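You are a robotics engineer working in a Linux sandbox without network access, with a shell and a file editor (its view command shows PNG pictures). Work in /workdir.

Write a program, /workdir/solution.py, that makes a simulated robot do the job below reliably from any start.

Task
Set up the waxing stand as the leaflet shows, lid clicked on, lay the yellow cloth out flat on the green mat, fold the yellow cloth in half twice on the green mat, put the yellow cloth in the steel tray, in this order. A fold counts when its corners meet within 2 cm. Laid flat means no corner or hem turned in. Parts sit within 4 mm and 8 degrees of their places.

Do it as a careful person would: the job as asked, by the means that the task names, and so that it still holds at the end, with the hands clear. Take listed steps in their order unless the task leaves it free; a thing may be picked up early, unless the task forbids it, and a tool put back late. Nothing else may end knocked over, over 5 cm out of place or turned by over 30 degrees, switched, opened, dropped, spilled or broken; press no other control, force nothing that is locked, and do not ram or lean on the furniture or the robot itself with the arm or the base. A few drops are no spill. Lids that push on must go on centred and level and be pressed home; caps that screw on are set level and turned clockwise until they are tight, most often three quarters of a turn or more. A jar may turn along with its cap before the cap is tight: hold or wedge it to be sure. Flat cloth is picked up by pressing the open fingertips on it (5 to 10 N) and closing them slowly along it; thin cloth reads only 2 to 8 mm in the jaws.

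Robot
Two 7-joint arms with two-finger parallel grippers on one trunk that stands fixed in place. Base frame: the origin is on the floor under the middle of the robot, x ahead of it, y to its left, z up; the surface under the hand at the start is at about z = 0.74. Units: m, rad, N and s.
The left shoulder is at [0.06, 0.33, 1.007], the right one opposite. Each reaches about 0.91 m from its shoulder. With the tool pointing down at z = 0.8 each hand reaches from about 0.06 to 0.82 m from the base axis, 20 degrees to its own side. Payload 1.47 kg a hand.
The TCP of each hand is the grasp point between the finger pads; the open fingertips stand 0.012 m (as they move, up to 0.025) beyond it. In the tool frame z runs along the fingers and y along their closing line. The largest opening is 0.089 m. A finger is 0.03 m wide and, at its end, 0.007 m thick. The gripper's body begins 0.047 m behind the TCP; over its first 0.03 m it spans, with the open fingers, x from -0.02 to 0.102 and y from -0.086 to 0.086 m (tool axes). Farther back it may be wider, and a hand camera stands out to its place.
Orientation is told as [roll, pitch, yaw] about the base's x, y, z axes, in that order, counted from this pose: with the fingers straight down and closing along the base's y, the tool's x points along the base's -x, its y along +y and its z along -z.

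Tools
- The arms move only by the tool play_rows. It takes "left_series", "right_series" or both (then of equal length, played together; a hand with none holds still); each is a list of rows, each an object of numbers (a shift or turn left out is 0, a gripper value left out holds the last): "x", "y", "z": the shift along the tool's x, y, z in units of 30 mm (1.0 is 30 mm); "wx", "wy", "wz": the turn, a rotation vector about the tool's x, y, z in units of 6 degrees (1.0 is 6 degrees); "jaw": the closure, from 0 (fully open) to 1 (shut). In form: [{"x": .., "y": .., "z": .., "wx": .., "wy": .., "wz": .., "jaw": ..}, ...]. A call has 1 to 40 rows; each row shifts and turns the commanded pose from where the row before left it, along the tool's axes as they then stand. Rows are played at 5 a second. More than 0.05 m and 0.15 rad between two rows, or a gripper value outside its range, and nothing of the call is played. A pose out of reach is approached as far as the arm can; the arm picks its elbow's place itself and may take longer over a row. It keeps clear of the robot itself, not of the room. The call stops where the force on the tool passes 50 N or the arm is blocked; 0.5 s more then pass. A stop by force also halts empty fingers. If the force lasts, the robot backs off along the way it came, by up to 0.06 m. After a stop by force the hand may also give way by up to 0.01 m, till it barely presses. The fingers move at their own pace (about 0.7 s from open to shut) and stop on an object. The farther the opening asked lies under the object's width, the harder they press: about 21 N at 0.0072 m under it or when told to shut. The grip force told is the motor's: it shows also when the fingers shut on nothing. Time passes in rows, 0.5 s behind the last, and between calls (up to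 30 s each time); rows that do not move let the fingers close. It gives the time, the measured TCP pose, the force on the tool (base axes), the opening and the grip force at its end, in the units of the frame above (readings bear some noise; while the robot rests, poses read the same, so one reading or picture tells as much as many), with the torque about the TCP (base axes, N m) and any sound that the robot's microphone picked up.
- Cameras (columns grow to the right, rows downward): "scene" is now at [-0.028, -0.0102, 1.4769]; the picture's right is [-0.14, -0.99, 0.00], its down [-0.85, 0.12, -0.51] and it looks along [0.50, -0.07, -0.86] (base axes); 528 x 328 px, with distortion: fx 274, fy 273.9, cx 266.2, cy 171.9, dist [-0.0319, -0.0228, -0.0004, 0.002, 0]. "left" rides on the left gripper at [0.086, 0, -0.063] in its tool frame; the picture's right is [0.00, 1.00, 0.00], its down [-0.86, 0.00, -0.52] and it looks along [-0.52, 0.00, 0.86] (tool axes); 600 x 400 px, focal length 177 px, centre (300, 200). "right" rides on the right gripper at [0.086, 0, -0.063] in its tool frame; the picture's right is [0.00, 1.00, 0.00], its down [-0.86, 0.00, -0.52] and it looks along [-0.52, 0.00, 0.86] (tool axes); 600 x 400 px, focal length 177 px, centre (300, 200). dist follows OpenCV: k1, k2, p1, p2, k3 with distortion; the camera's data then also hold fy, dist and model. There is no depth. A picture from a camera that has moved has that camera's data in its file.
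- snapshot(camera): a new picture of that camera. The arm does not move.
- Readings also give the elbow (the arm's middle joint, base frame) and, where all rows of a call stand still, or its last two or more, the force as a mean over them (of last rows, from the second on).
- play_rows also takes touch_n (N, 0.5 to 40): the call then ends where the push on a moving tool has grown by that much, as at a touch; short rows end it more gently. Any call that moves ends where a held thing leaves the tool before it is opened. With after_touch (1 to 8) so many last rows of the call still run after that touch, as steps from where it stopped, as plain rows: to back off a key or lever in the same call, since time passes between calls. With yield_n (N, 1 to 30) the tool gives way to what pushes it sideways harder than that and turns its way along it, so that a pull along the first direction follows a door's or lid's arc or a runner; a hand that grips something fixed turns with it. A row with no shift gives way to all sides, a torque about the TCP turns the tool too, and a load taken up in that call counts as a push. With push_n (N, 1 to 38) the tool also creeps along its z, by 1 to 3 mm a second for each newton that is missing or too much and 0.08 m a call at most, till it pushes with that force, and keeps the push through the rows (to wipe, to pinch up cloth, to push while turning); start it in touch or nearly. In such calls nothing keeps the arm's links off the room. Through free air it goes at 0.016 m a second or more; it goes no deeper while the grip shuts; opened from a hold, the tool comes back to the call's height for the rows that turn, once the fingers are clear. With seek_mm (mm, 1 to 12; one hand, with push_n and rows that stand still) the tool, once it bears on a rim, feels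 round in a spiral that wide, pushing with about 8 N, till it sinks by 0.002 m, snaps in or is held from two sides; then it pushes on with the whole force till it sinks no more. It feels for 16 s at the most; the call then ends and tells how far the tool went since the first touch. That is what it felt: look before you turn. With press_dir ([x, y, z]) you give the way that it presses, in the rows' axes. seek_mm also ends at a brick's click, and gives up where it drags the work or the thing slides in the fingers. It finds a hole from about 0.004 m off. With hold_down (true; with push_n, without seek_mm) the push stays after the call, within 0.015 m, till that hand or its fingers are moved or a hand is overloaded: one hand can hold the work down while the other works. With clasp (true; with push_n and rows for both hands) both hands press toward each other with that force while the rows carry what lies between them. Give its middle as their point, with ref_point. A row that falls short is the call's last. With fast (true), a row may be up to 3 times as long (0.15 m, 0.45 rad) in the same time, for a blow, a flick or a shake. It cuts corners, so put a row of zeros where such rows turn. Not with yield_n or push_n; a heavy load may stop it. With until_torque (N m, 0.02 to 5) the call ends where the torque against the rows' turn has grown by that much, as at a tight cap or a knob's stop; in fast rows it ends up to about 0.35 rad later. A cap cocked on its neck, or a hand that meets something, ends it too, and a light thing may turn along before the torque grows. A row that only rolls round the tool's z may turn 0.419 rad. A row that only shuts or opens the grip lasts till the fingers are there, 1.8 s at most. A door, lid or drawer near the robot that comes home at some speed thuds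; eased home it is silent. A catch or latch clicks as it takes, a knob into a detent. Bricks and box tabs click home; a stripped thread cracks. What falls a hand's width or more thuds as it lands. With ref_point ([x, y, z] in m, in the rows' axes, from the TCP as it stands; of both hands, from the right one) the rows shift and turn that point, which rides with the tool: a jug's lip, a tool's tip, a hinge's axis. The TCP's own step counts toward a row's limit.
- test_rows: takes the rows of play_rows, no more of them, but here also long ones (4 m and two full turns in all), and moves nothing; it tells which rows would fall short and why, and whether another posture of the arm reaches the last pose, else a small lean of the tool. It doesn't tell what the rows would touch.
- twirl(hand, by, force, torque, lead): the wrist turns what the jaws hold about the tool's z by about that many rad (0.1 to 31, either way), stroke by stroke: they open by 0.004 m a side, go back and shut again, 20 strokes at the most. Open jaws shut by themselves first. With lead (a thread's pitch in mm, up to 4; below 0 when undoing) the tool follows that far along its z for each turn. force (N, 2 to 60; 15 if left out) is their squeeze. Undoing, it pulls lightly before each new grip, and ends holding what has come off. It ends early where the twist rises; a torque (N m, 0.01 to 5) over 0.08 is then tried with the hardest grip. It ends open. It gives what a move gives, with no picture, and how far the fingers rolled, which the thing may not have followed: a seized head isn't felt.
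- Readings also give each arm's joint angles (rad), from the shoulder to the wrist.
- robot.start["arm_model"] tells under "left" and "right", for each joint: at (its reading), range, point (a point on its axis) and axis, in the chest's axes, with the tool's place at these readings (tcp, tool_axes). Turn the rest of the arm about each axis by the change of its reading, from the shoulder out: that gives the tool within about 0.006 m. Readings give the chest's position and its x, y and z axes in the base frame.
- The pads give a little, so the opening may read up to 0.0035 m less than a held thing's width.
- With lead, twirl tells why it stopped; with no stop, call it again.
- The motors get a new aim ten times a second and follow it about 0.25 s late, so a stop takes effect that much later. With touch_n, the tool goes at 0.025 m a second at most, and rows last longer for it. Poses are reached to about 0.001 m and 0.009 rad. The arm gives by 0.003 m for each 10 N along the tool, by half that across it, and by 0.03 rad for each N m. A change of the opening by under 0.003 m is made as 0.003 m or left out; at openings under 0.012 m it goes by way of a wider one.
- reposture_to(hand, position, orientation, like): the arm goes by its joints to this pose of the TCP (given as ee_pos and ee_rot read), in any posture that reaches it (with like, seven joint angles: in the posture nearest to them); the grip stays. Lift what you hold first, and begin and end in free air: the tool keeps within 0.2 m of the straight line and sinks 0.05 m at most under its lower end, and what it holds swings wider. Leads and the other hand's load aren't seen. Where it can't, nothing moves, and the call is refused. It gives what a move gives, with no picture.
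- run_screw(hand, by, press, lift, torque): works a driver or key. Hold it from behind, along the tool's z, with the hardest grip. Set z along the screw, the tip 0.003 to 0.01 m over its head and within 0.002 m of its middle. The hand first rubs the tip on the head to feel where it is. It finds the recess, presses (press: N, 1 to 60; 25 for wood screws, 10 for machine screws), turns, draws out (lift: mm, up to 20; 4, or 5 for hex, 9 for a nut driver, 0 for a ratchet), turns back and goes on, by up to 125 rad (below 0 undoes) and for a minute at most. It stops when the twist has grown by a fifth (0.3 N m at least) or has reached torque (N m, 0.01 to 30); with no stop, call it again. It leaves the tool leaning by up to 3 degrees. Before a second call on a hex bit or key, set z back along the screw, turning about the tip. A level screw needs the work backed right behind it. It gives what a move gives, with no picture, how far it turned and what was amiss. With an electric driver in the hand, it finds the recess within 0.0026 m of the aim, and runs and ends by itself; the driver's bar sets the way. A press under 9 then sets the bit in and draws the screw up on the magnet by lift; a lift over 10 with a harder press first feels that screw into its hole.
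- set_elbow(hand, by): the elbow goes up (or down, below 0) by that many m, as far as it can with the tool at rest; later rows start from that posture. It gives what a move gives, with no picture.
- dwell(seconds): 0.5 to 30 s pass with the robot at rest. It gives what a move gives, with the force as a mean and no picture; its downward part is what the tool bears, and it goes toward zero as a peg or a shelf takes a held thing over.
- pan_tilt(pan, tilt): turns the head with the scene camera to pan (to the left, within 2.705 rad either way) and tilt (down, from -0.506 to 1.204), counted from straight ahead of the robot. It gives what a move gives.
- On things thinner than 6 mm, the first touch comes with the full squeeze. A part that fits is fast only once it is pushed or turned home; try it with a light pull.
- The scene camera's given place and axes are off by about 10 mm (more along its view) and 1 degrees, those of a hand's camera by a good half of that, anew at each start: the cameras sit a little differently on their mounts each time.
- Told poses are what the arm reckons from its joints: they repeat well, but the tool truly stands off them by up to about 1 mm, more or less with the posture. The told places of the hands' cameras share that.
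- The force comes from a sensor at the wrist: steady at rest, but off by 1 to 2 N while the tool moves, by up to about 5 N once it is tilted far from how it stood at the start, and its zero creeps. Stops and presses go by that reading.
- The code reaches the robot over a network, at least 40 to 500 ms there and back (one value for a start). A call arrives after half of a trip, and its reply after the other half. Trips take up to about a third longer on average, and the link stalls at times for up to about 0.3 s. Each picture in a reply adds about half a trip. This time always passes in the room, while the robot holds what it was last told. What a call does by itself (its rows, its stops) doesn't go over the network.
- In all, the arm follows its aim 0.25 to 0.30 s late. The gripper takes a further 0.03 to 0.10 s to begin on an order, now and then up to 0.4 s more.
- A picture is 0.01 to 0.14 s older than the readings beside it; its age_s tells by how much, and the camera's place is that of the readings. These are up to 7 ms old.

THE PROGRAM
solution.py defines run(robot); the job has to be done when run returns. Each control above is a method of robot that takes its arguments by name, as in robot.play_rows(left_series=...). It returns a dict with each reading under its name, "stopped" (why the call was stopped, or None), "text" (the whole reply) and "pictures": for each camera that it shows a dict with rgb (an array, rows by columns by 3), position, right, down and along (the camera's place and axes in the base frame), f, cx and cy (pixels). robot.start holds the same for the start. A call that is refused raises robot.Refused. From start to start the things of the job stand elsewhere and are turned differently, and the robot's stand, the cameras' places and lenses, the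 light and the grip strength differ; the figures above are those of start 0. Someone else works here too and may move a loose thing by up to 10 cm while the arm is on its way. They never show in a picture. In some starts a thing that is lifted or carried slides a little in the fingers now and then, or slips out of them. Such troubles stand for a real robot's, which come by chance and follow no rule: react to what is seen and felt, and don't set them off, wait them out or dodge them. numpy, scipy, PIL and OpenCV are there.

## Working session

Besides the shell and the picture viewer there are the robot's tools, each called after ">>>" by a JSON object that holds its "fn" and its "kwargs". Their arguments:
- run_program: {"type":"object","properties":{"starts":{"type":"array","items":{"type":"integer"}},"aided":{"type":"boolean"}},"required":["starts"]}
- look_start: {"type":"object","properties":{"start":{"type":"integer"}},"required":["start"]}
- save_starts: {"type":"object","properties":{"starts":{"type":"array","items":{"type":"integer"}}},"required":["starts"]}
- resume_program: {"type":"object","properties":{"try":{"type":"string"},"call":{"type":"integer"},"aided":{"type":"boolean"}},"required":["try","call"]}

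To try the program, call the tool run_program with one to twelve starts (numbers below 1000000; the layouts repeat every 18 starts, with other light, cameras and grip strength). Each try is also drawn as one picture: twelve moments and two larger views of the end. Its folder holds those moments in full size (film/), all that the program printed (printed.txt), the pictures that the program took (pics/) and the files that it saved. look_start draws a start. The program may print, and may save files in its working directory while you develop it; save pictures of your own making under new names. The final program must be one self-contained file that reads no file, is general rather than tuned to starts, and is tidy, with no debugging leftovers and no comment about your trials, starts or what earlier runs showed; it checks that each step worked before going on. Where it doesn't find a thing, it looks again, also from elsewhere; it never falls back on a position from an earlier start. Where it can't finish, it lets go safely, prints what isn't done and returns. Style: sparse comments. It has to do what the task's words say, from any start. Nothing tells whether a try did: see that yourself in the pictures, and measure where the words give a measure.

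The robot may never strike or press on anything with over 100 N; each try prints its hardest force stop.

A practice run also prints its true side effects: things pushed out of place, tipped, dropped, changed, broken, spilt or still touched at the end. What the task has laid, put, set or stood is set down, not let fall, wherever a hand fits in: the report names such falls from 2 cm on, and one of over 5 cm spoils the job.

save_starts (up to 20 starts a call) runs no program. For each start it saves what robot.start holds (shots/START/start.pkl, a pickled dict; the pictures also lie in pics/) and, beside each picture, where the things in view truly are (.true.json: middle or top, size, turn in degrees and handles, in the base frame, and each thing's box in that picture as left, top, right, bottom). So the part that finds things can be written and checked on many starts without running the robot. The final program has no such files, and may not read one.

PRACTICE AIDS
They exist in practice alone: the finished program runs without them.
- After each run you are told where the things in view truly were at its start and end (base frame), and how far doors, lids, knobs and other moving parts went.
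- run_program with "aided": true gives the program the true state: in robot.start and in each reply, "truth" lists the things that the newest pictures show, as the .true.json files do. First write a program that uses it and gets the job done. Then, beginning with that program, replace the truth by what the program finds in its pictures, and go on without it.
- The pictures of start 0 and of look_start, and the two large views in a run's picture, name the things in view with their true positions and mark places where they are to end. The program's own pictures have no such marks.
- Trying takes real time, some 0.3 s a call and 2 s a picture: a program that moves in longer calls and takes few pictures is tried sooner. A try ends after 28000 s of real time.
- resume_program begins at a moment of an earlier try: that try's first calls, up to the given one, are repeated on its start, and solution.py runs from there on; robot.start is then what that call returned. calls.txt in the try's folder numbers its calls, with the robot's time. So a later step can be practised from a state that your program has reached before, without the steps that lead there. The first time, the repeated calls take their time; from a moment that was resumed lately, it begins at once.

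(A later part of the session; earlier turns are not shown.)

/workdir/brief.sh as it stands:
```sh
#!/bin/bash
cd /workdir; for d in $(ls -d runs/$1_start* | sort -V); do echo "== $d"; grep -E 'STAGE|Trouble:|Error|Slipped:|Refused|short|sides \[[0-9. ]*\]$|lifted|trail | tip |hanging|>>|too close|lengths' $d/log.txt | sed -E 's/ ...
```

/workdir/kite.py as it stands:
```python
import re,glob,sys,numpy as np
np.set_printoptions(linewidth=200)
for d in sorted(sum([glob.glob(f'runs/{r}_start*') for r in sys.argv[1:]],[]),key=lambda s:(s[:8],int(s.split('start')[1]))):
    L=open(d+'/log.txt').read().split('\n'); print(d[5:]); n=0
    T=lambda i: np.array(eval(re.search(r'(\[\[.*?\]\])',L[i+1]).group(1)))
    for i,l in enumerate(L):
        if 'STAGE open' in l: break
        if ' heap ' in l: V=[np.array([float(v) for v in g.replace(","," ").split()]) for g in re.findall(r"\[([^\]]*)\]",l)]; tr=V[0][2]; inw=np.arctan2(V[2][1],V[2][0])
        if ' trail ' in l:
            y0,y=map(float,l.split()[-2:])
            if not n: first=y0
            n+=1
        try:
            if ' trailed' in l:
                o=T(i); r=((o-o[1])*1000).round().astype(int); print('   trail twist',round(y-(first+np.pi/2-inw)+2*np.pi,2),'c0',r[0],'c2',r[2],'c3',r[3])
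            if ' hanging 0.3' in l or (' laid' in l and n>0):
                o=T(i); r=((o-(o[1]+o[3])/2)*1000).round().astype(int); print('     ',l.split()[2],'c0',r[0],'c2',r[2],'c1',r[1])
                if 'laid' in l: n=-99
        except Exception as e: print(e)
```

>>> {"fn": "run_program", "kwargs": {"starts": [0,1,2,3,8,9,10,11,12,13,15,17], "aided": true}}

```text
start 0: the program ran to its end; ended at 380 s after 209 calls; force stops 0; side effects: none; picture: runs/107_start0/film.png
truly, at the start (base frame, m): wax pot middle [0.537, 0.386, 0.769], turned -16.0 degrees; felt dauber middle [0.383, 0.382, 0.777], turned -5.0 degrees; billet rest middle [0.43, 0.245, 0.767], turned 23.0 degrees; billet rest middle [0.6, 0.287, 0.767], turned -104.0 degrees; sample billet middle [0.55, 0.465, 0.752], turned 175.0 degrees; pot lid middle [0.51, 0.237, 0.748], turned -161.0 degrees; yellow cloth middle [0.429, -0.445, 0.763], its own corners [[0.423, -0.402, 0.745], [0.339, -0.497, 0.774], [0.42, -0.467, 0.774], [0.565, -0.412, 0.741]], 28% lying open; green mat top [0.435, -0.055, 0.743], turned -90.0 degrees; wax tray top [0.403, -0.431, 0.744], turned -117.0 degrees; steel tray middle [0.403, -0.431, 0.752], turned -117.0 degrees; leaflet middle [0.789, 0.153, 0.873], turned -90.0 degrees
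truly, at the end (base frame, m): wax pot middle [0.537, 0.386, 0.769], turned -16.0 degrees; felt dauber middle [0.383, 0.382, 0.777], turned -5.0 degrees; billet rest middle [0.43, 0.245, 0.767], turned 23.0 degrees; billet rest middle [0.6, 0.287, 0.767], turned -104.0 degrees; sample billet middle [0.55, 0.465, 0.752], turned 175.0 degrees; pot lid middle [0.51, 0.237, 0.748], turned -161.0 degrees; yellow cloth middle [0.407, -0.437, 0.748], its own corners [[0.382, -0.322, 0.748], [0.393, -0.339, 0.751], [0.366, -0.355, 0.752], [0.378, -0.33, 0.747]], 27% lying open; green mat top [0.435, -0.055, 0.743], turned -90.0 degrees; wax tray top [0.403, -0.431, 0.744], turned -117.0 degrees; steel tray middle [0.403, -0.431, 0.752], turned -117.0 degrees

start 1: the program ran to its end; ended at 288 s after 98 calls; force stops 0; side effects: none; picture: runs/107_start1/film.png
truly, at the start (base frame, m): wax pot middle [0.611, 0.297, 0.769], turned 100.0 degrees; felt dauber middle [0.787, 0.364, 0.777], turned -57.0 degrees; billet rest middle [0.67, 0.366, 0.767], turned 3.0 degrees; billet rest middle [0.548, 0.354, 0.767], turned 21.0 degrees; sample billet middle [0.752, 0.532, 0.752], turned 158.0 degrees; pot lid middle [0.632, 0.469, 0.748], turned 85.0 degrees; yellow cloth middle [0.579, -0.31, 0.763], its own corners [[0.543, -0.287, 0.745], [0.561, -0.412, 0.774], [0.59, -0.331, 0.774], [0.642, -0.185, 0.741]], 28% lying open; green mat top [0.585, 0.045, 0.743], turned -90.0 degrees; steel tray middle [0.551, -0.322, 0.752], turned -67.0 degrees
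truly, at the end (base frame, m): wax pot middle [0.611, 0.297, 0.769], turned 100.0 degrees; felt dauber middle [0.787, 0.364, 0.777], turned -57.0 degrees; billet rest middle [0.67, 0.366, 0.767], turned 3.0 degrees; billet rest middle [0.548, 0.354, 0.767], turned 21.0 degrees; sample billet middle [0.752, 0.532, 0.752], turned 158.0 degrees; pot lid middle [0.632, 0.469, 0.748], turned 85.0 degrees; yellow cloth middle [0.568, -0.017, 0.752], its own corners [[0.449, 0.006, 0.744], [0.635, 0.018, 0.745], [0.483, -0.099, 0.752], [0.646, -0.002, 0.743]], 31% lying open; green mat top [0.585, 0.045, 0.743], turned -90.0 degrees; wax tray top [0.551, -0.322, 0.744], turned -67.0 degrees; steel tray middle [0.551, -0.322, 0.752], turned -67.0 degrees; leaflet middle [0.961, 0.299, 0.873], turned -91.0 degrees

start 2: the program ran to its end; ended at 301 s after 147 calls; force stops 0; side effects: none; picture: runs/107_start2/film.png
truly, at the start (base frame, m): wax pot middle [0.701, 0.365, 0.769], turned 83.0 degrees; felt dauber middle [0.529, 0.352, 0.777], turned 49.0 degrees; billet rest middle [0.607, 0.37, 0.767], turned 159.0 degrees; billet rest middle [0.496, 0.576, 0.767], turned -34.0 degrees; sample billet middle [0.61, 0.521, 0.752], turned -78.0 degrees; pot lid middle [0.716, 0.48, 0.748], turned 97.0 degrees; yellow cloth middle [0.589, -0.305, 0.763], its own corners [[0.555, -0.279, 0.745], [0.562, -0.406, 0.774], [0.598, -0.327, 0.775], [0.662, -0.186, 0.741]], 28% lying open; green mat top [0.535, 0.045, 0.743], turned -90.0 degrees; steel tray middle [0.56, -0.314, 0.752], turned -72.0 degrees
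truly, at the end (base frame, m): wax pot middle [0.701, 0.365, 0.769], turned 83.0 degrees; felt dauber middle [0.529, 0.352, 0.777], turned 49.0 degrees; billet rest middle [0.607, 0.37, 0.767], turned 159.0 degrees; billet rest middle [0.496, 0.576, 0.767], turned -34.0 degrees; sample billet middle [0.61, 0.521, 0.752], turned -78.0 degrees; pot lid middle [0.716, 0.48, 0.748], turned 97.0 degrees; yellow cloth middle [0.561, -0.313, 0.747], its own corners [[0.472, -0.265, 0.752], [0.478, -0.267, 0.751], [0.467, -0.258, 0.745], [0.466, -0.252, 0.745]], 27% lying open; green mat top [0.535, 0.045, 0.743], turned -90.0 degrees; wax tray top [0.56, -0.314, 0.744], turned -72.0 degrees; steel tray middle [0.56, -0.314, 0.752], turned -72.0 degrees

start 3: the program ran to its end; ended at 132 s after 55 calls; force stops 0; side effects: none; picture: runs/107_start3/film.png
truly, at the start (base frame, m): wax pot middle [0.668, 0.324, 0.769], turned -151.0 degrees; felt dauber middle [0.482, 0.424, 0.777], turned -149.0 degrees; billet rest middle [0.518, 0.512, 0.767], turned -102.0 degrees; billet rest middle [0.57, 0.411, 0.767], turned -175.0 degrees; sample billet middle [0.655, 0.567, 0.752], turned -101.0 degrees; pot lid middle [0.642, 0.42, 0.748], turned -179.0 degrees; yellow cloth middle [0.484, -0.259, 0.763], its own corners [[0.457, -0.226, 0.745], [0.436, -0.351, 0.774], [0.489, -0.282, 0.774], [0.582, -0.158, 0.741]], 28% lying open; green mat top [0.485, 0.095, 0.743], turned -90.0 degrees; wax tray top [0.454, -0.261, 0.744], turned -84.0 degrees; steel tray middle [0.454, -0.261, 0.752], turned -84.0 degrees; leaflet middle [0.832, 0.356, 0.873], turned -86.0 degrees
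truly, at the end (base frame, m): wax pot middle [0.668, 0.324, 0.769], turned -151.0 degrees; felt dauber middle [0.482, 0.424, 0.777], turned -149.0 degrees; billet rest middle [0.518, 0.512, 0.767], turned -102.0 degrees; billet rest middle [0.57, 0.411, 0.767], turned -175.0 degrees; sample billet middle [0.655, 0.567, 0.752], turned -101.0 degrees; pot lid middle [0.642, 0.42, 0.748], turned -179.0 degrees; yellow cloth middle [0.602, 0.086, 0.759], its own corners [[0.659, 0.04, 0.744], [0.536, 0.106, 0.777], [0.583, 0.075, 0.744], [0.746, -0.006, 0.742]], 27% lying open; green mat top [0.485, 0.095, 0.743], turned -90.0 degrees; wax tray top [0.454, -0.261, 0.744], turned -84.0 degrees; steel tray middle [0.454, -0.261, 0.752], turned -84.0 degrees; leaflet middle [0.832, 0.356, 0.873], turned -86.0 degrees

start 8: the program ran to its end; ended at 178 s after 85 calls; force stops 0; side effects: none; picture: runs/107_start8/film.png
truly, at the start (base frame, m): wax pot middle [0.471, 0.232, 0.769], turned -89.0 degrees; felt dauber middle [0.387, 0.569, 0.777], turned -8.0 degrees; billet rest middle [0.611, 0.266, 0.767], turned -148.0 degrees; billet rest middle [0.477, 0.403, 0.767], turned 87.0 degrees; sample billet middle [0.57, 0.505, 0.752], turned 125.0 degrees; pot lid middle [0.507, 0.325, 0.748], turned -149.0 degrees; yellow cloth middle [0.564, -0.359, 0.763], its own corners [[0.53, -0.333, 0.745], [0.536, -0.46, 0.774], [0.573, -0.382, 0.775], [0.639, -0.241, 0.741]], 28% lying open; green mat top [0.485, -0.005, 0.743], turned -90.0 degrees; wax tray top [0.535, -0.368, 0.744], turned -72.0 degrees; steel tray middle [0.535, -0.368, 0.752], turned -72.0 degrees
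truly, at the end (base frame, m): wax pot middle [0.471, 0.232, 0.769], turned -89.0 degrees; felt dauber middle [0.387, 0.569, 0.777], turned -8.0 degrees; billet rest middle [0.611, 0.266, 0.767], turned -148.0 degrees; billet rest middle [0.477, 0.403, 0.767], turned 87.0 degrees; sample billet middle [0.57, 0.505, 0.752], turned 125.0 degrees; pot lid middle [0.507, 0.325, 0.748], turned -149.0 degrees; yellow cloth middle [0.505, -0.004, 0.746], its own corners [[0.374, -0.141, 0.744], [0.367, 0.127, 0.745], [0.658, 0.149, 0.745], [0.647, -0.166, 0.744]], 82% lying open; green mat top [0.485, -0.005, 0.743], turned -90.0 degrees; wax tray top [0.535, -0.368, 0.744], turned -72.0 degrees; steel tray middle [0.535, -0.368, 0.752], turned -72.0 degrees; leaflet middle [0.845, 0.336, 0.873], turned -94.0 degrees

start 9: the program ran to its end; ended at 380 s after 197 calls; force stops 0; side effects: none; picture: runs/107_start9/film.png
truly, at the start (base frame, m): wax pot middle [0.485, 0.148, 0.769], turned -152.0 degrees; felt dauber middle [0.293, 0.392, 0.777], turned 164.0 degrees; billet rest middle [0.426, 0.244, 0.767], turned 126.0 degrees; billet rest middle [0.558, 0.216, 0.767], turned 167.0 degrees; sample billet middle [0.392, 0.393, 0.752], turned 78.0 degrees; pot lid middle [0.371, 0.15, 0.748], turned 165.0 degrees; yellow cloth middle [0.448, -0.466, 0.763], its own corners [[0.429, -0.427, 0.745], [0.38, -0.544, 0.774], [0.447, -0.49, 0.774], [0.566, -0.39, 0.741]], 28% lying open; green mat top [0.385, -0.105, 0.743], turned -90.0 degrees; leaflet middle [0.729, 0.172, 0.873], turned -80.0 degrees; steel tray middle [0.418, -0.461, 0.752], turned -98.0 degrees
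truly, at the end (base frame, m): wax pot middle [0.485, 0.148, 0.769], turned -152.0 degrees; felt dauber middle [0.293, 0.392, 0.777], turned 164.0 degrees; billet rest middle [0.426, 0.244, 0.767], turned 126.0 degrees; billet rest middle [0.558, 0.216, 0.767], turned 167.0 degrees; sample billet middle [0.392, 0.393, 0.752], turned 78.0 degrees; pot lid middle [0.371, 0.15, 0.748], turned 165.0 degrees; yellow cloth middle [0.418, -0.451, 0.747], its own corners [[0.353, -0.369, 0.752], [0.357, -0.363, 0.746], [0.353, -0.361, 0.745], [0.355, -0.375, 0.744]], 26% lying open; green mat top [0.385, -0.105, 0.743], turned -90.0 degrees; wax tray top [0.418, -0.461, 0.744], turned -98.0 degrees; steel tray middle [0.418, -0.461, 0.752], turned -98.0 degrees

start 10: the program ran to its end; ended at 477 s after 216 calls; force stops 0; side effects: none; picture: runs/107_start10/film.png
truly, at the start (base frame, m): wax pot middle [0.689, 0.415, 0.769], turned -100.0 degrees; felt dauber middle [0.52, 0.531, 0.777], turned 131.0 degrees; billet rest middle [0.529, 0.301, 0.767], turned -112.0 degrees; billet rest middle [0.659, 0.318, 0.767], turned -106.0 degrees; sample billet middle [0.657, 0.25, 0.752], turned 3.0 degrees; pot lid middle [0.588, 0.406, 0.748], turned 67.0 degrees; yellow cloth middle [0.496, -0.368, 0.763], its own corners [[0.472, -0.333, 0.745], [0.438, -0.454, 0.774], [0.498, -0.392, 0.774], [0.604, -0.28, 0.741]], 28% lying open; green mat top [0.535, -0.005, 0.743], turned -90.0 degrees; steel tray middle [0.466, -0.368, 0.752], turned -91.0 degrees
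truly, at the end (base frame, m): wax pot middle [0.689, 0.415, 0.769], turned -100.0 degrees; felt dauber middle [0.52, 0.531, 0.777], turned 131.0 degrees; billet rest middle [0.529, 0.301, 0.767], turned -112.0 degrees; billet rest middle [0.659, 0.318, 0.767], turned -106.0 degrees; sample billet middle [0.657, 0.25, 0.752], turned 3.0 degrees; pot lid middle [0.588, 0.406, 0.748], turned 67.0 degrees; yellow cloth middle [0.467, -0.366, 0.749], its own corners [[0.4, -0.279, 0.757], [0.405, -0.312, 0.753], [0.396, -0.282, 0.745], [0.401, -0.277, 0.745]], 26% lying open; green mat top [0.535, -0.005, 0.743], turned -90.0 degrees; wax tray top [0.466, -0.368, 0.744], turned -91.0 degrees; steel tray middle [0.466, -0.368, 0.752], turned -91.0 degrees

start 11: the program ran to its end; ended at 332 s after 127 calls; force stops 0; side effects: none; picture: runs/107_start11/film.png
truly, at the start (base frame, m): wax pot middle [0.614, 0.203, 0.769], turned -5.0 degrees; felt dauber middle [0.618, 0.379, 0.777], turned 164.0 degrees; billet rest middle [0.637, 0.287, 0.767], turned -31.0 degrees; billet rest middle [0.711, 0.268, 0.767], turned 129.0 degrees; sample billet middle [0.748, 0.431, 0.752], turned -36.0 degrees; pot lid middle [0.711, 0.193, 0.748], turned 0.0 degrees; yellow cloth middle [0.639, -0.41, 0.763], its own corners [[0.602, -0.388, 0.745], [0.623, -0.513, 0.774], [0.651, -0.431, 0.774], [0.699, -0.283, 0.741]], 28% lying open; green mat top [0.585, -0.055, 0.743], turned -90.0 degrees; steel tray middle [0.612, -0.422, 0.752], turned -66.0 degrees
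truly, at the end (base frame, m): wax pot middle [0.614, 0.203, 0.769], turned -5.0 degrees; felt dauber middle [0.618, 0.379, 0.777], turned 164.0 degrees; billet rest middle [0.637, 0.287, 0.767], turned -31.0 degrees; billet rest middle [0.711, 0.268, 0.767], turned 129.0 degrees; sample billet middle [0.748, 0.431, 0.752], turned -36.0 degrees; pot lid middle [0.711, 0.193, 0.748], turned 0.0 degrees; yellow cloth middle [0.562, -0.057, 0.749], its own corners [[0.434, -0.2, 0.755], [0.433, 0.075, 0.744], [0.633, 0.119, 0.75], [0.739, -0.177, 0.744]], 75% lying open; green mat top [0.585, -0.055, 0.743], turned -90.0 degrees; wax tray top [0.612, -0.422, 0.744], turned -66.0 degrees; steel tray middle [0.612, -0.422, 0.752], turned -66.0 degrees; leaflet middle [0.943, 0.22, 0.873], turned -92.0 degrees

start 12: the program ran to its end; ended at 240 s after 95 calls; force stops 0; side effects: none; picture: runs/107_start12/film.png
truly, at the start (base frame, m): wax pot middle [0.582, 0.282, 0.769], turned 9.0 degrees; felt dauber middle [0.607, 0.411, 0.777], turned -156.0 degrees; billet rest middle [0.574, 0.196, 0.767], turned 105.0 degrees; billet rest middle [0.786, 0.067, 0.767], turned 92.0 degrees; sample billet middle [0.707, 0.271, 0.752], turned -21.0 degrees; pot lid middle [0.728, 0.413, 0.748], turned -49.0 degrees; yellow cloth middle [0.616, -0.408, 0.763], its own corners [[0.575, -0.395, 0.745], [0.622, -0.512, 0.774], [0.632, -0.426, 0.775], [0.647, -0.272, 0.741]], 28% lying open; green mat top [0.535, -0.055, 0.743], turned -90.0 degrees; wax tray top [0.592, -0.426, 0.744], turned -53.0 degrees; steel tray middle [0.592, -0.426, 0.752], turned -53.0 degrees
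truly, at the end (base frame, m): wax pot middle [0.582, 0.282, 0.769], turned 9.0 degrees; felt dauber middle [0.607, 0.411, 0.777], turned -156.0 degrees; billet rest middle [0.574, 0.196, 0.767], turned 105.0 degrees; billet rest middle [0.786, 0.067, 0.767], turned 92.0 degrees; sample billet middle [0.707, 0.271, 0.752], turned -21.0 degrees; pot lid middle [0.728, 0.413, 0.748], turned -49.0 degrees; yellow cloth middle [0.54, -0.117, 0.754], its own corners [[0.409, -0.105, 0.744], [0.633, -0.098, 0.755], [0.517, -0.183, 0.744], [0.602, -0.094, 0.744]], 29% lying open; green mat top [0.535, -0.055, 0.743], turned -90.0 degrees; wax tray top [0.592, -0.426, 0.744], turned -53.0 degrees; steel tray middle [0.592, -0.426, 0.752], turned -53.0 degrees; leaflet middle [0.902, 0.32, 0.873], turned -91.0 degrees

start 13: the program ran to its end; ended at 221 s after 112 calls; force stops 0; side effects: none; picture: runs/107_start13/film.png
truly, at the start (base frame, m): wax pot middle [0.39, 0.065, 0.769], turned 144.0 degrees; felt dauber middle [0.352, 0.239, 0.777], turned 171.0 degrees; billet rest middle [0.474, 0.129, 0.767], turned 16.0 degrees; billet rest middle [0.513, 0.044, 0.767], turned 92.0 degrees; sample billet middle [0.462, 0.292, 0.752], turned -26.0 degrees; pot lid middle [0.39, 0.167, 0.748], turned 93.0 degrees; yellow cloth middle [0.413, -0.595, 0.763], its own corners [[0.402, -0.554, 0.745], [0.33, -0.658, 0.774], [0.407, -0.618, 0.774], [0.544, -0.546, 0.741]], 28% lying open; green mat top [0.385, -0.205, 0.743], turned -90.0 degrees; wax tray top [0.385, -0.585, 0.744], turned -110.0 degrees; steel tray middle [0.385, -0.585, 0.752], turned -110.0 degrees; leaflet middle [0.706, 0.082, 0.873], turned -84.0 degrees
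truly, at the end (base frame, m): wax pot middle [0.39, 0.065, 0.769], turned 144.0 degrees; felt dauber middle [0.352, 0.239, 0.777], turned 171.0 degrees; billet rest middle [0.474, 0.129, 0.767], turned 16.0 degrees; billet rest middle [0.513, 0.044, 0.767], turned 92.0 degrees; sample billet middle [0.462, 0.292, 0.752], turned -26.0 degrees; pot lid middle [0.39, 0.167, 0.748], turned 93.0 degrees; yellow cloth middle [0.397, -0.213, 0.745], its own corners [[0.536, -0.358, 0.744], [0.55, -0.065, 0.744], [0.235, -0.066, 0.744], [0.252, -0.374, 0.745]], 91% lying open; green mat top [0.385, -0.205, 0.743], turned -90.0 degrees; wax tray top [0.385, -0.585, 0.744], turned -110.0 degrees; steel tray middle [0.385, -0.585, 0.752], turned -110.0 degrees; leaflet middle [0.706, 0.082, 0.873], turned -84.0 degrees

start 15: the program ran to its end; ended at 149 s after 61 calls; force stops 0; side effects: none; picture: runs/107_start15/film.png
truly, at the start (base frame, m): wax pot middle [0.618, 0.297, 0.769], turned -79.0 degrees; felt dauber middle [0.806, 0.278, 0.777], turned -155.0 degrees; billet rest middle [0.751, 0.431, 0.767], turned -137.0 degrees; billet rest middle [0.618, 0.213, 0.767], turned -84.0 degrees; sample billet middle [0.627, 0.474, 0.752], turned 157.0 degrees; pot lid middle [0.714, 0.281, 0.748], turned 77.0 degrees; yellow cloth middle [0.678, -0.36, 0.763], its own corners [[0.659, -0.321, 0.745], [0.608, -0.437, 0.774], [0.676, -0.383, 0.774], [0.797, -0.286, 0.741]], 28% lying open; green mat top [0.635, -0.005, 0.743], turned -90.0 degrees; wax tray top [0.648, -0.355, 0.744], turned -99.0 degrees
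truly, at the end (base frame, m): wax pot middle [0.618, 0.297, 0.769], turned -79.0 degrees; felt dauber middle [0.806, 0.278, 0.777], turned -155.0 degrees; billet rest middle [0.751, 0.431, 0.767], turned -137.0 degrees; billet rest middle [0.618, 0.213, 0.767], turned -84.0 degrees; sample billet middle [0.627, 0.474, 0.752], turned 157.0 degrees; pot lid middle [0.714, 0.281, 0.748], turned 77.0 degrees; yellow cloth middle [0.725, -0.046, 0.755], its own corners [[0.651, -0.028, 0.744], [0.647, -0.001, 0.747], [0.725, 0.032, 0.753], [0.693, -0.162, 0.744]], 23% lying open; green mat top [0.635, -0.005, 0.743], turned -90.0 degrees; wax tray top [0.648, -0.355, 0.744], turned -99.0 degrees; steel tray middle [0.648, -0.355, 0.752], turned -99.0 degrees; leaflet middle [0.982, 0.374, 0.873], turned -94.0 degrees

start 17: the program ran to its end; ended at 129 s after 55 calls; force stops 0; side effects: none; picture: runs/107_start17/film.png
truly, at the start (base frame, m): wax pot middle [0.663, 0.2, 0.769], turned -87.0 degrees; felt dauber middle [0.683, 0.424, 0.777], turned 177.0 degrees; billet rest middle [0.796, 0.21, 0.767], turned 28.0 degrees; billet rest middle [0.88, 0.437, 0.767], turned -88.0 degrees; sample billet middle [0.722, 0.504, 0.752], turned 179.0 degrees; pot lid middle [0.678, 0.349, 0.748], turned 13.0 degrees; yellow cloth middle [0.692, -0.397, 0.763], its own corners [[0.659, -0.37, 0.745], [0.662, -0.496, 0.774], [0.7, -0.42, 0.775], [0.769, -0.28, 0.741]], 28% lying open; green mat top [0.685, -0.055, 0.743], turned -90.0 degrees; wax tray top [0.663, -0.405, 0.744], turned -74.0 degrees
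truly, at the end (base frame, m): wax pot middle [0.663, 0.2, 0.769], turned -87.0 degrees; felt dauber middle [0.683, 0.424, 0.777], turned 177.0 degrees; billet rest middle [0.796, 0.21, 0.767], turned 28.0 degrees; billet rest middle [0.88, 0.437, 0.767], turned -88.0 degrees; sample billet middle [0.722, 0.504, 0.752], turned 179.0 degrees; pot lid middle [0.678, 0.349, 0.748], turned 13.0 degrees; yellow cloth middle [0.772, -0.086, 0.756], its own corners [[0.69, -0.081, 0.744], [0.668, -0.064, 0.75], [0.773, 0.023, 0.744], [0.724, -0.195, 0.744]], 24% lying open; green mat top [0.685, -0.055, 0.743], turned -90.0 degrees; wax tray top [0.663, -0.405, 0.744], turned -74.0 degrees; steel tray middle [0.663, -0.405, 0.752], turned -74.0 degrees
```

```bash
cd /workdir; ./brief.sh 107 | cut -c1-600; python3 kite.py 107
```

```text
== runs/107_start0
lifted [21];#17 trail -3.61 -1.02;tip True [96 96];lifted [21];hanging 0.316;tip True [124 76];lifted [21];hanging 0.292;#80    >> play_rows ['stopped in row 2 (left hand): the held thing left the tool; the commanded pose is now the measured one'];#83 survey 0.945 True blunt [3. 8. 3. 4.] sides [313. 292. 312. 283.];#83 
   * open_up open 0.91 [309 283 314 274 415 421];#83 short [24. 24. 27.] 2;#94 survey 0.949 True blunt [4. 5. 3. 5.] sides [313. 299. 312. 283.];#94 
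   * iron open 0.92 [310 289 314 274 415 426];#94 short [24. 23. 23.] 0;#105 survey 0.952 True blunt [3. 5. 3. 4.] sides [312. 299. 312. 290.];#105 
   * iron open 0.92 [312 289 314 279 420 426];#105 short [18. 23. 19.] 1;#118 survey 0.952 True blunt [4. 6. 3. 4.] sides [312. 298. 312. 289.];#118 
   * iron open 0.92 [311 289 314 278 419 425];#118 short [19. 23. 19.] 2;#128 survey 0.954 True blunt [5. 6. 4. 4.] sides [312. 299. 313. 289.];#128 
   * iron open 0.92 [311 289 314 278 419 425];#135    >> play_rows ['stopped in row 6 (right hand): the held thing left the tool; the commanded pose is now the measured one'];lifted [21 21];#137   lengths left [146. 142.];#138   lengths right [145. 146.];#148 survey 0.52 True blunt [6. 7. 5. 4.] sides [310. 155. 317. 155.];#148 
   * fold1 open 0.5 [318 2 314 3 317 315] xy [318 1 314 3 317 315] z [6 3 4 7];#148 sides [317. 164. 321. 162.];#150    >> play_rows ['right hand out of reach approached as far as the arm can: row 13 (row 13: the arm would meet the other arm;;#151    >> play_rows ['right hand out of reach approached as far as the arm can: row 6 (row 6: the arm would meet the other arm; s;#160    >> play_rows ['the right wrist leant on something up to 20 N'];#162    >> play_rows ['the right wrist leant on something up to 15 N'];lifted [27 21];#168   lengths left [148. 142.];#169   lengths right [148. 142.];#185
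   * fold2 open 0.27 [18 15 19 18 27 22] xy [17 15 18 18 26 21] z [0 7 6 1];#185 sides [165. 168. 177. 151.];lifted [23];#209 
   * tray open 0.27 [20 31 28 9 37 18] xy [20 31 28 9 37 17] z [4 7 8 3];
== runs/107_start1
lifted [21];#19 trail -2.73 -1.02;tip False [112 72];#30 trail -1.02 -1.57;tip False [132 68];#40 trail -1.57 -0.77;tip False [128 64];#50 trail -0.77 -1.27;tip False [136 8];#60 trail -1.27 -4.15;tip False [8 8];#71 trail -4.15 -1.02;tip False [124 64];#81 trail -1.02 -4.75;tip False [8 8];#91 
   * missed open_up;#98 survey 0.313 True blunt [ 7. 36.  0. 27.] sides [196. 197.  73. 184.];#98 
   * open_up open 0.31 [186 192 190 197 111 23];<run_path>.Trouble: the cloth could not be laid flat;
== runs/107_start2
lifted [2];#18 trail -2.84 -1.02;tip True [148 144];lifted [23];hanging 0.308;tip True [148 148];lifted [2];hanging 0.292;#73    >> play_rows ['stopped in row 2 (left hand): the held thing left the tool; the commanded pose is now the measured one'];#76 survey 0.965 True blunt [4. 3. 4. 4.] sides [309. 305. 306. 309.];#76 
   * open_up open 0.94 [309 307 311 313 442 434];#76 short [ 6. 19.  4.] 1;#81    >> play_rows ['stopped in row 3 (right hand): the held thing left the tool; the commanded pose is now the measured one'];lifted [2 0.0];lifted [2];#86   lengths left [138. 148.];#87   lengths right [125. 138.];#97 survey 0.51 True blunt [6. 5. 3. 3.] sides [307. 158. 319. 154.];#97 
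   * fold1 open 0.5 [5 315 7 313 320 309] xy [4 315 6 313 320 309] z [2 3 8 4];#97 sides [311. 164. 322. 160.];#107    >> play_rows ['the left wrist leant on something up to 5 N'];#109    >> play_rows ['the right wrist leant on something up to 5 N'];lifted [2 2];#116   lengths left [145. 140.];#117   lengths right [149. 150.];#128 survey 0.262 True blunt [15.  3.  3. 11.] sides [146. 159. 155. 141.];#128 
   * fold2 open 0.25 [9 10 5 8 8 13] xy [9 8 5 3 3 11] z [7 6 0 0];#128 sides [155. 162. 165. 160.];lifted [23];#147 
   * tray open 0.27 [6 15 6 16 11 20] xy [6 14 6 14 9 19] z [8 7 1 1];
== runs/107_start3
lifted [2];#16 trail -3.03 -0.98;tip True [128 76];lifted [2];hanging 0.313;tip False [64 8];#47 
   * missed open_up;#55 survey 0.27 True blunt [10.  8. 35.  9.] sides [119. 215.  82. 221.];#55 
   * open_up open 0.27 [143 65 182 98 84 241];<run_path>.Trouble: the cloth could not be laid flat;
== runs/107_start8
lifted [21];#17 trail -2.84 -0.99;tip True [124 80];lifted [21];hanging 0.313;tip True [96 64];lifted [21];hanging 0.268;#85 survey 0.837 True blunt [ 3.  1. 21. 12.] sides [311. 289. 270. 269.];#85 
   * open_up open 0.82 [268 292 315 274 406 405];<run_path>.Trouble: the cloth could not be laid flat;
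== runs/107_start9
lifted [2];#17 trail -3.27 -1.02;tip False [72 116];#27 trail -1.02 -1.57;tip True [76 76];lifted [2];hanging 0.313;tip True [144 148];lifted [2];hanging 0.286;#88    >> play_rows ['stopped in row 2 (left hand): the held thing left the tool; the commanded pose is now the measured one'];#92 survey 0.943 True blunt [ 5. 11.  1.  9.] sides [305. 310. 311. 293.];#92 
   * open_up open 0.92 [313 305 293 311 426 438];#92 short [24. 22. 17.] 0;#104 survey 0.963 True blunt [ 5. 11.  1.  9.] sides [305. 309. 311. 309.];#104 
   * iron open 0.94 [313 304 307 311 436 438];#104 short [ 7. 21.  9.] 1;#117 survey 0.991 True blunt [4. 9. 1. 9.] sides [307. 311. 311. 307.];#117 
   * iron open 0.96 [314 308 305 311 436 440];#117 short [8. 2. 8.] 2;#125    >> play_rows ['stopped in row 3 (right hand): the held thing left the tool; the commanded pose is now the measured one'];lifted [2 0.0];lifted [2];#130   lengths left [141. 147.];#131   lengths right [140. 152.];#145 survey 0.52 True blunt [4. 4. 4. 1.] sides [313. 159. 317. 158.];#145 
   * fold1 open 0.49 [4 317 11 311 317 311] xy [2 317 7 311 317 311] z [4 0 1 10];#145 sides [315. 163. 321. 162.];lifted [25 2];#166   lengths left [151. 145.];#167   lengths right [141. 146.];#179 survey 0.273 True blunt [6. 9. 3. 8.] sides [154. 163. 159. 154.];#179 
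   * fold2 open 0.27 [5 5 31 27 7 27] xy [3 5 31 26 5 27] z [5 1 0 -1];#179 sides [164. 171. 168. 159.];lifted [2];#197 
   * tray open 0.26 [9 5 14 10 11 12] xy [7 4 14 6 8 12] z [8 2 1 0];
== runs/107_start10
lifted [2];#17 trail -3.15 -0.99;tip False [8 8];#27 trail -0.99 -1.54;tip False [16 8];#37 trail -1.54 -0.74;tip False [12 8];#47 trail -0.74 -1.24;tip False [12 8];#57 trail -1.24 -4.12;tip False [8 8];#67 trail -4.12 -0.99;tip True [148 92];lifted [2];hanging 0.312;tip True [148 148];lifted [16];hanging 0.292;#123    >> play_rows ['stopped in row 2 (left hand): the held thing left the tool; the commanded pose is now the measured one'];#126 survey 0.945 True blunt [ 4.  3. 12.  9.] sides [306. 299. 302. 302.];#126 
   * open_up open 0.92 [305 297 306 310 427 435];#126 short [ 7. 23. 10.] 1;#136 survey 0.947 True blunt [ 4.  3. 12.  8.] sides [306. 300. 302. 303.];#136 
   * iron open 0.92 [305 296 306 310 427 434];#136 short [ 9. 22. 10.] 2;#145 survey 0.952 True blunt [ 4.  3. 12.  7.] sides [306. 300. 301. 308.];#145 
   * iron open 0.93 [305 296 312 310 431 434];#145 short [ 7. 22.  5.] 0;lifted [2 2];#155   lengths left [140. 144.];#156   lengths right [136. 146.];#166 survey 0.505 True blunt [7. 3. 5. 2.] sides [304. 156. 315. 153.];#166 
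   * fold1 open 0.5 [3 315 3 317 315 317] xy [3 315 2 317 315 317] z [1 2 5 3];#166 sides [309. 160. 320. 157.];#173    >> play_rows ['the right wrist leant on something up to 11 N'];#175    >> play_rows ['the left wrist leant on something up to 10 N'];lifted [2 2];#185   lengths left [152. 146.];#186   lengths right [145. 148.];#197 survey 0.263 True blunt [10.  5.  2.  7.] sides [152. 158. 157. 142.];#197 
   * fold2 open 0.26 [15 17 9 10 13 13] xy [15 15 9 4 10 10] z [9 8 0 0];#197 sides [162. 162. 163. 154.];lifted [2];#216 
   * tray open 0.26 [34 32 7 12 13 36] xy [33 31 7 2 5 35] z [13 9 1 1];
== runs/107_start11
lifted [21];#19 trail -2.72 -1.02;tip False [108 68];#29 trail -1.02 -1.57;tip False [68 88];#39 trail -1.57 -0.77;tip False [132 8];#49 trail -0.77 -1.27;tip False [72 84];#59 trail -1.27 -4.15;tip False [72 148];#69 trail -4.15 -1.02;tip True [100 80];lifted [21];hanging 0.296;tip True [120 96];lifted [21];hanging 0.268;#123    >> play_rows ['stopped in row 5 (right hand): the held thing left the tool; the commanded pose is now the measured one'];#127 survey 0.78 True blunt [ 5.  5. 25.  5.] sides [315. 209. 277. 307.];#127 
   * open_up open 0.75 [275 205 314 306 376 396];<run_path>.Trouble: the cloth could not be laid flat;
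== runs/107_start12
lifted [19];#18 trail -2.53 -1.04;tip False [116 72];#28 trail -1.04 -1.59;tip False [124 60];#38 trail -1.59 -0.79;tip False [124 64];#48 trail -0.79 -1.29;tip False [8 8];#58 trail -1.29 -4.18;tip False [8 20];#68 trail -4.18 -1.04;tip False [132 60];#78 trail -1.04 -4.78;tip False [8 8];#88 
   * missed open_up;#95 survey 0.303 True blunt [ 3. 29. 11.  2.] sides [162. 215.  88. 157.];#95 
   * open_up open 0.29 [224 144 123 193 133 33];<run_path>.Trouble: the cloth could not be laid flat;
== runs/107_start13
lifted [2];#16 trail -3.5 -1.03;tip True [108 140];lifted [2];hanging 0.305;tip True [120 72];lifted [2];hanging 0.268;#77    >> play_rows ['stopped in row 2 (right hand): the held thing left the tool; the commanded pose is now the measured one'];#80 survey 0.936 True blunt [ 6. 12.  3.  1.] sides [293. 311. 305. 294.];#80 
   * open_up open 0.9 [291 314 308 285 419 428];#80 short [14. 25.  9.] 0;#88 survey 0.935 True blunt [ 5. 13.  2.  1.] sides [293. 311. 305. 294.];#88 
   * iron open 0.91 [292 314 308 284 419 428];#88 short [13. 25. 10.] 1;#98 survey 0.937 True blunt [ 5. 12.  3.  1.] sides [293. 311. 305. 294.];#98 
   * iron open 0.91 [292 314 308 284 419 428];#98 short [13. 24. 10.] 2;#112 survey 0.938 True blunt [ 5. 10.  3.  1.] sides [294. 312. 305. 294.];#112 
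   * iron open 0.91 [293 315 308 284 419 429];#112 short [13. 24. 10.] 0;<run_path>.Trouble: the cloth could not be laid flat;
== runs/107_start15
lifted [2];#17 trail -3.3 -1.03;tip True [128 124];lifted [2];hanging 0.322;tip False [8 12];#53 
   * missed open_up;#61 survey 0.238 True blunt [17.  4.  0. 19.] sides [138. 147. 164. 100.];#61 
   * open_up open 0.23 [27 85 197 140 96 167];<run_path>.Trouble: the cloth could not be laid flat;
== runs/107_start17
lifted [2];#18 trail -2.87 -1.04;tip True [108 76];lifted [2];hanging 0.304;tip False [8 8];#47 
   * missed open_up;#55 survey 0.246 True blunt [21.  7. 26. 17.] sides [177. 161. 142. 103.];#55 
   * open_up open 0.24 [28 136 223 119 133 143];<run_path>.Trouble: the cloth could not be laid flat;
107_start0
   trail twist 4.53 c0 [  28 -140   -1] c2 [ 53 -70  -1] c3 [   4 -306   37]
      hanging c0 [  62  -62 -141] c2 [55 76 29] c1 [  8 160  -3]
      laid c0 [211 -63 -18] c2 [174   7 -18] c1 [ 10 152  -3]
107_start1
   trail twist 4.53 c0 [   5 -152    4] c2 [ 43 -60   0] c3 [  21 -305   37]
   trail twist 3.98 c0 [  36 -146    3] c2 [150 -59   0] c3 [  63 -268   47]
   trail twist 4.78 c0 [  48 -136    7] c2 [ 65 -59   4] c3 [  40 -313   37]
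   trail twist 4.28 c0 [  59 -153    5] c2 [183 -59  -1] c3 [  70 -275   39]
   trail twist 1.4 c0 [-236 -130    5] c2 [ -84 -101    0] c3 [ -66 -328   45]
   trail twist 4.53 c0 [ 126 -114   -4] c2 [153 -45  13] c3 [  73 -281   31]
   trail twist 0.8 c0 [-226 -124   13] c2 [-142 -107    0] c3 [ -99 -362   36]
107_start2
   trail twist 4.53 c0 [ -84 -139    0] c2 [-77 -78   0] c3 [-100 -317   40]
      hanging c0 [  35  -20 -131] c2 [ -15  -20 -181] c1 [ 19 160  -4]
      laid c0 [-102  -16  -22] c2 [-197  -42  -14] c1 [ 20 156  -4]
107_start3
   trail twist 4.53 c0 [  42 -155    7] c2 [ 53 -65   0] c3 [  18 -312   38]
      hanging c0 [  66  -28 -118] c2 [66 83 -7] c1 [  4 168   5]
      laid c0 [-57 -28 -23] c2 [ 63  83 -10] c1 [  5 164   5]
107_start8
   trail twist 4.54 c0 [  23 -137    8] c2 [ 31 -63   0] c3 [  11 -311   40]
      hanging c0 [  56  -28 -141] c2 [60 89 -4] c1 [  1 171  20]
      laid c0 [-87 -16 -39] c2 [ 50  88 -23] c1 [  1 168  21]
107_start9
   trail twist 4.53 c0 [  31 -155    5] c2 [ 59 -62   0] c3 [  29 -306   37]
   trail twist 3.98 c0 [ -34 -154   -3] c2 [ 10 -81   7] c3 [  10 -274   50]
      hanging c0 [ -41  -57 -150] c2 [  56  -47 -191] c1 [  7 152  -8]
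      laid c0 [141 -43 -34] c2 [223 -51 -34] c1 [ 10 154   1]
107_start10
   trail twist 4.53 c0 [  55 -153    1] c2 [ 69 -53  -3] c3 [  53 -300   34]
   trail twist 3.98 c0 [  80 -143    4] c2 [199 -53  -1] c3 [  96 -260   42]
   trail twist 4.78 c0 [ 104 -136   -5] c2 [107 -46  -5] c3 [  80 -300   32]
   trail twist 4.28 c0 [  97 -143   -4] c2 [113 -46  -6] c3 [  86 -277   32]
   trail twist 1.4 c0 [-149 -130   12] c2 [ -13 -112    0] c3 [ -37 -342   48]
   trail twist 4.53 c0 [  98 -129    0] c2 [ 35 -78   5] c3 [  18 -309   38]
      hanging c0 [  41  -23 -115] c2 [  -6  -23 -183] c1 [ 17 156  -3]
      laid c0 [-79 -18 -21] c2 [-200  -47  -20] c1 [ 21 158  -5]
107_start11
   trail twist 4.54 c0 [  38 -158   -1] c2 [ 81 -58   1] c3 [  40 -301   34]
   trail twist 3.99 c0 [ -50 -166   12] c2 [  4 -81   0] c3 [ -21 -277   55]
   trail twist 4.79 c0 [  86 -150    0] c2 [106 -53   1] c3 [  63 -306   37]
   trail twist 4.29 c0 [  -7 -172    5] c2 [ 21 -78   0] c3 [   6 -298   35]
   trail twist 1.41 c0 [-128 -150   11] c2 [  19 -138    4] c3 [  -5 -340   46]
   trail twist 4.54 c0 [  69 -146   -1] c2 [ 59 -62   2] c3 [  30 -305   32]
      laid c0 [-136  -37  -13] c2 [  7 108  30] c1 [ 18 148   5]
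107_start12
   trail twist 4.54 c0 [  44 -163   -1] c2 [ 74 -60   0] c3 [  28 -301   37]
   trail twist 3.99 c0 [  67 -159   -2] c2 [107 -52   0] c3 [  76 -265   42]
   trail twist 4.79 c0 [  64 -150   -1] c2 [ 85 -58   1] c3 [  42 -308   36]
   trail twist 4.29 c0 [  71 -158   -3] c2 [105 -55   0] c3 [  68 -280   36]
   trail twist 1.4 c0 [-236 -131   11] c2 [-69 -86   0] c3 [ -60 -322   47]
   trail twist 4.54 c0 [  71 -148   -4] c2 [ 96 -57  -1] c3 [  60 -293   33]
   trail twist 0.8 c0 [-250 -112    1] c2 [-113  -86  -11] c3 [-107 -343   29]
107_start13
   trail twist 4.53 c0 [ -42 -154   -1] c2 [-88 -85   0] c3 [ -51 -309   35]
      hanging c0 [  56  -53 -136] c2 [ -10   -1 -153] c1 [ 17 164   4]
      laid c0 [198 -57 -22] c2 [164  10 -20] c1 [ 17 161   1]
107_start15
   trail twist 4.52 c0 [  62 -129    0] c2 [122 -85   0] c3 [  13 -315   53]
      hanging c0 [  68  -19 -130] c2 [ 76  61 -33] c1 [  7 174   0]
      laid c0 [-61 -18 -31] c2 [ 52  56 -35] c1 [  8 171  -2]
107_start17
   trail twist 4.54 c0 [  21 -149    6] c2 [ 71 -61   1] c3 [  21 -305   37]
      hanging c0 [  47  -36 -139] c2 [ 62  66 -60] c1 [  3 170  18]
      laid c0 [-76 -32 -33] c2 [ 12  68 -36] c1 [  3 167  15]
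```

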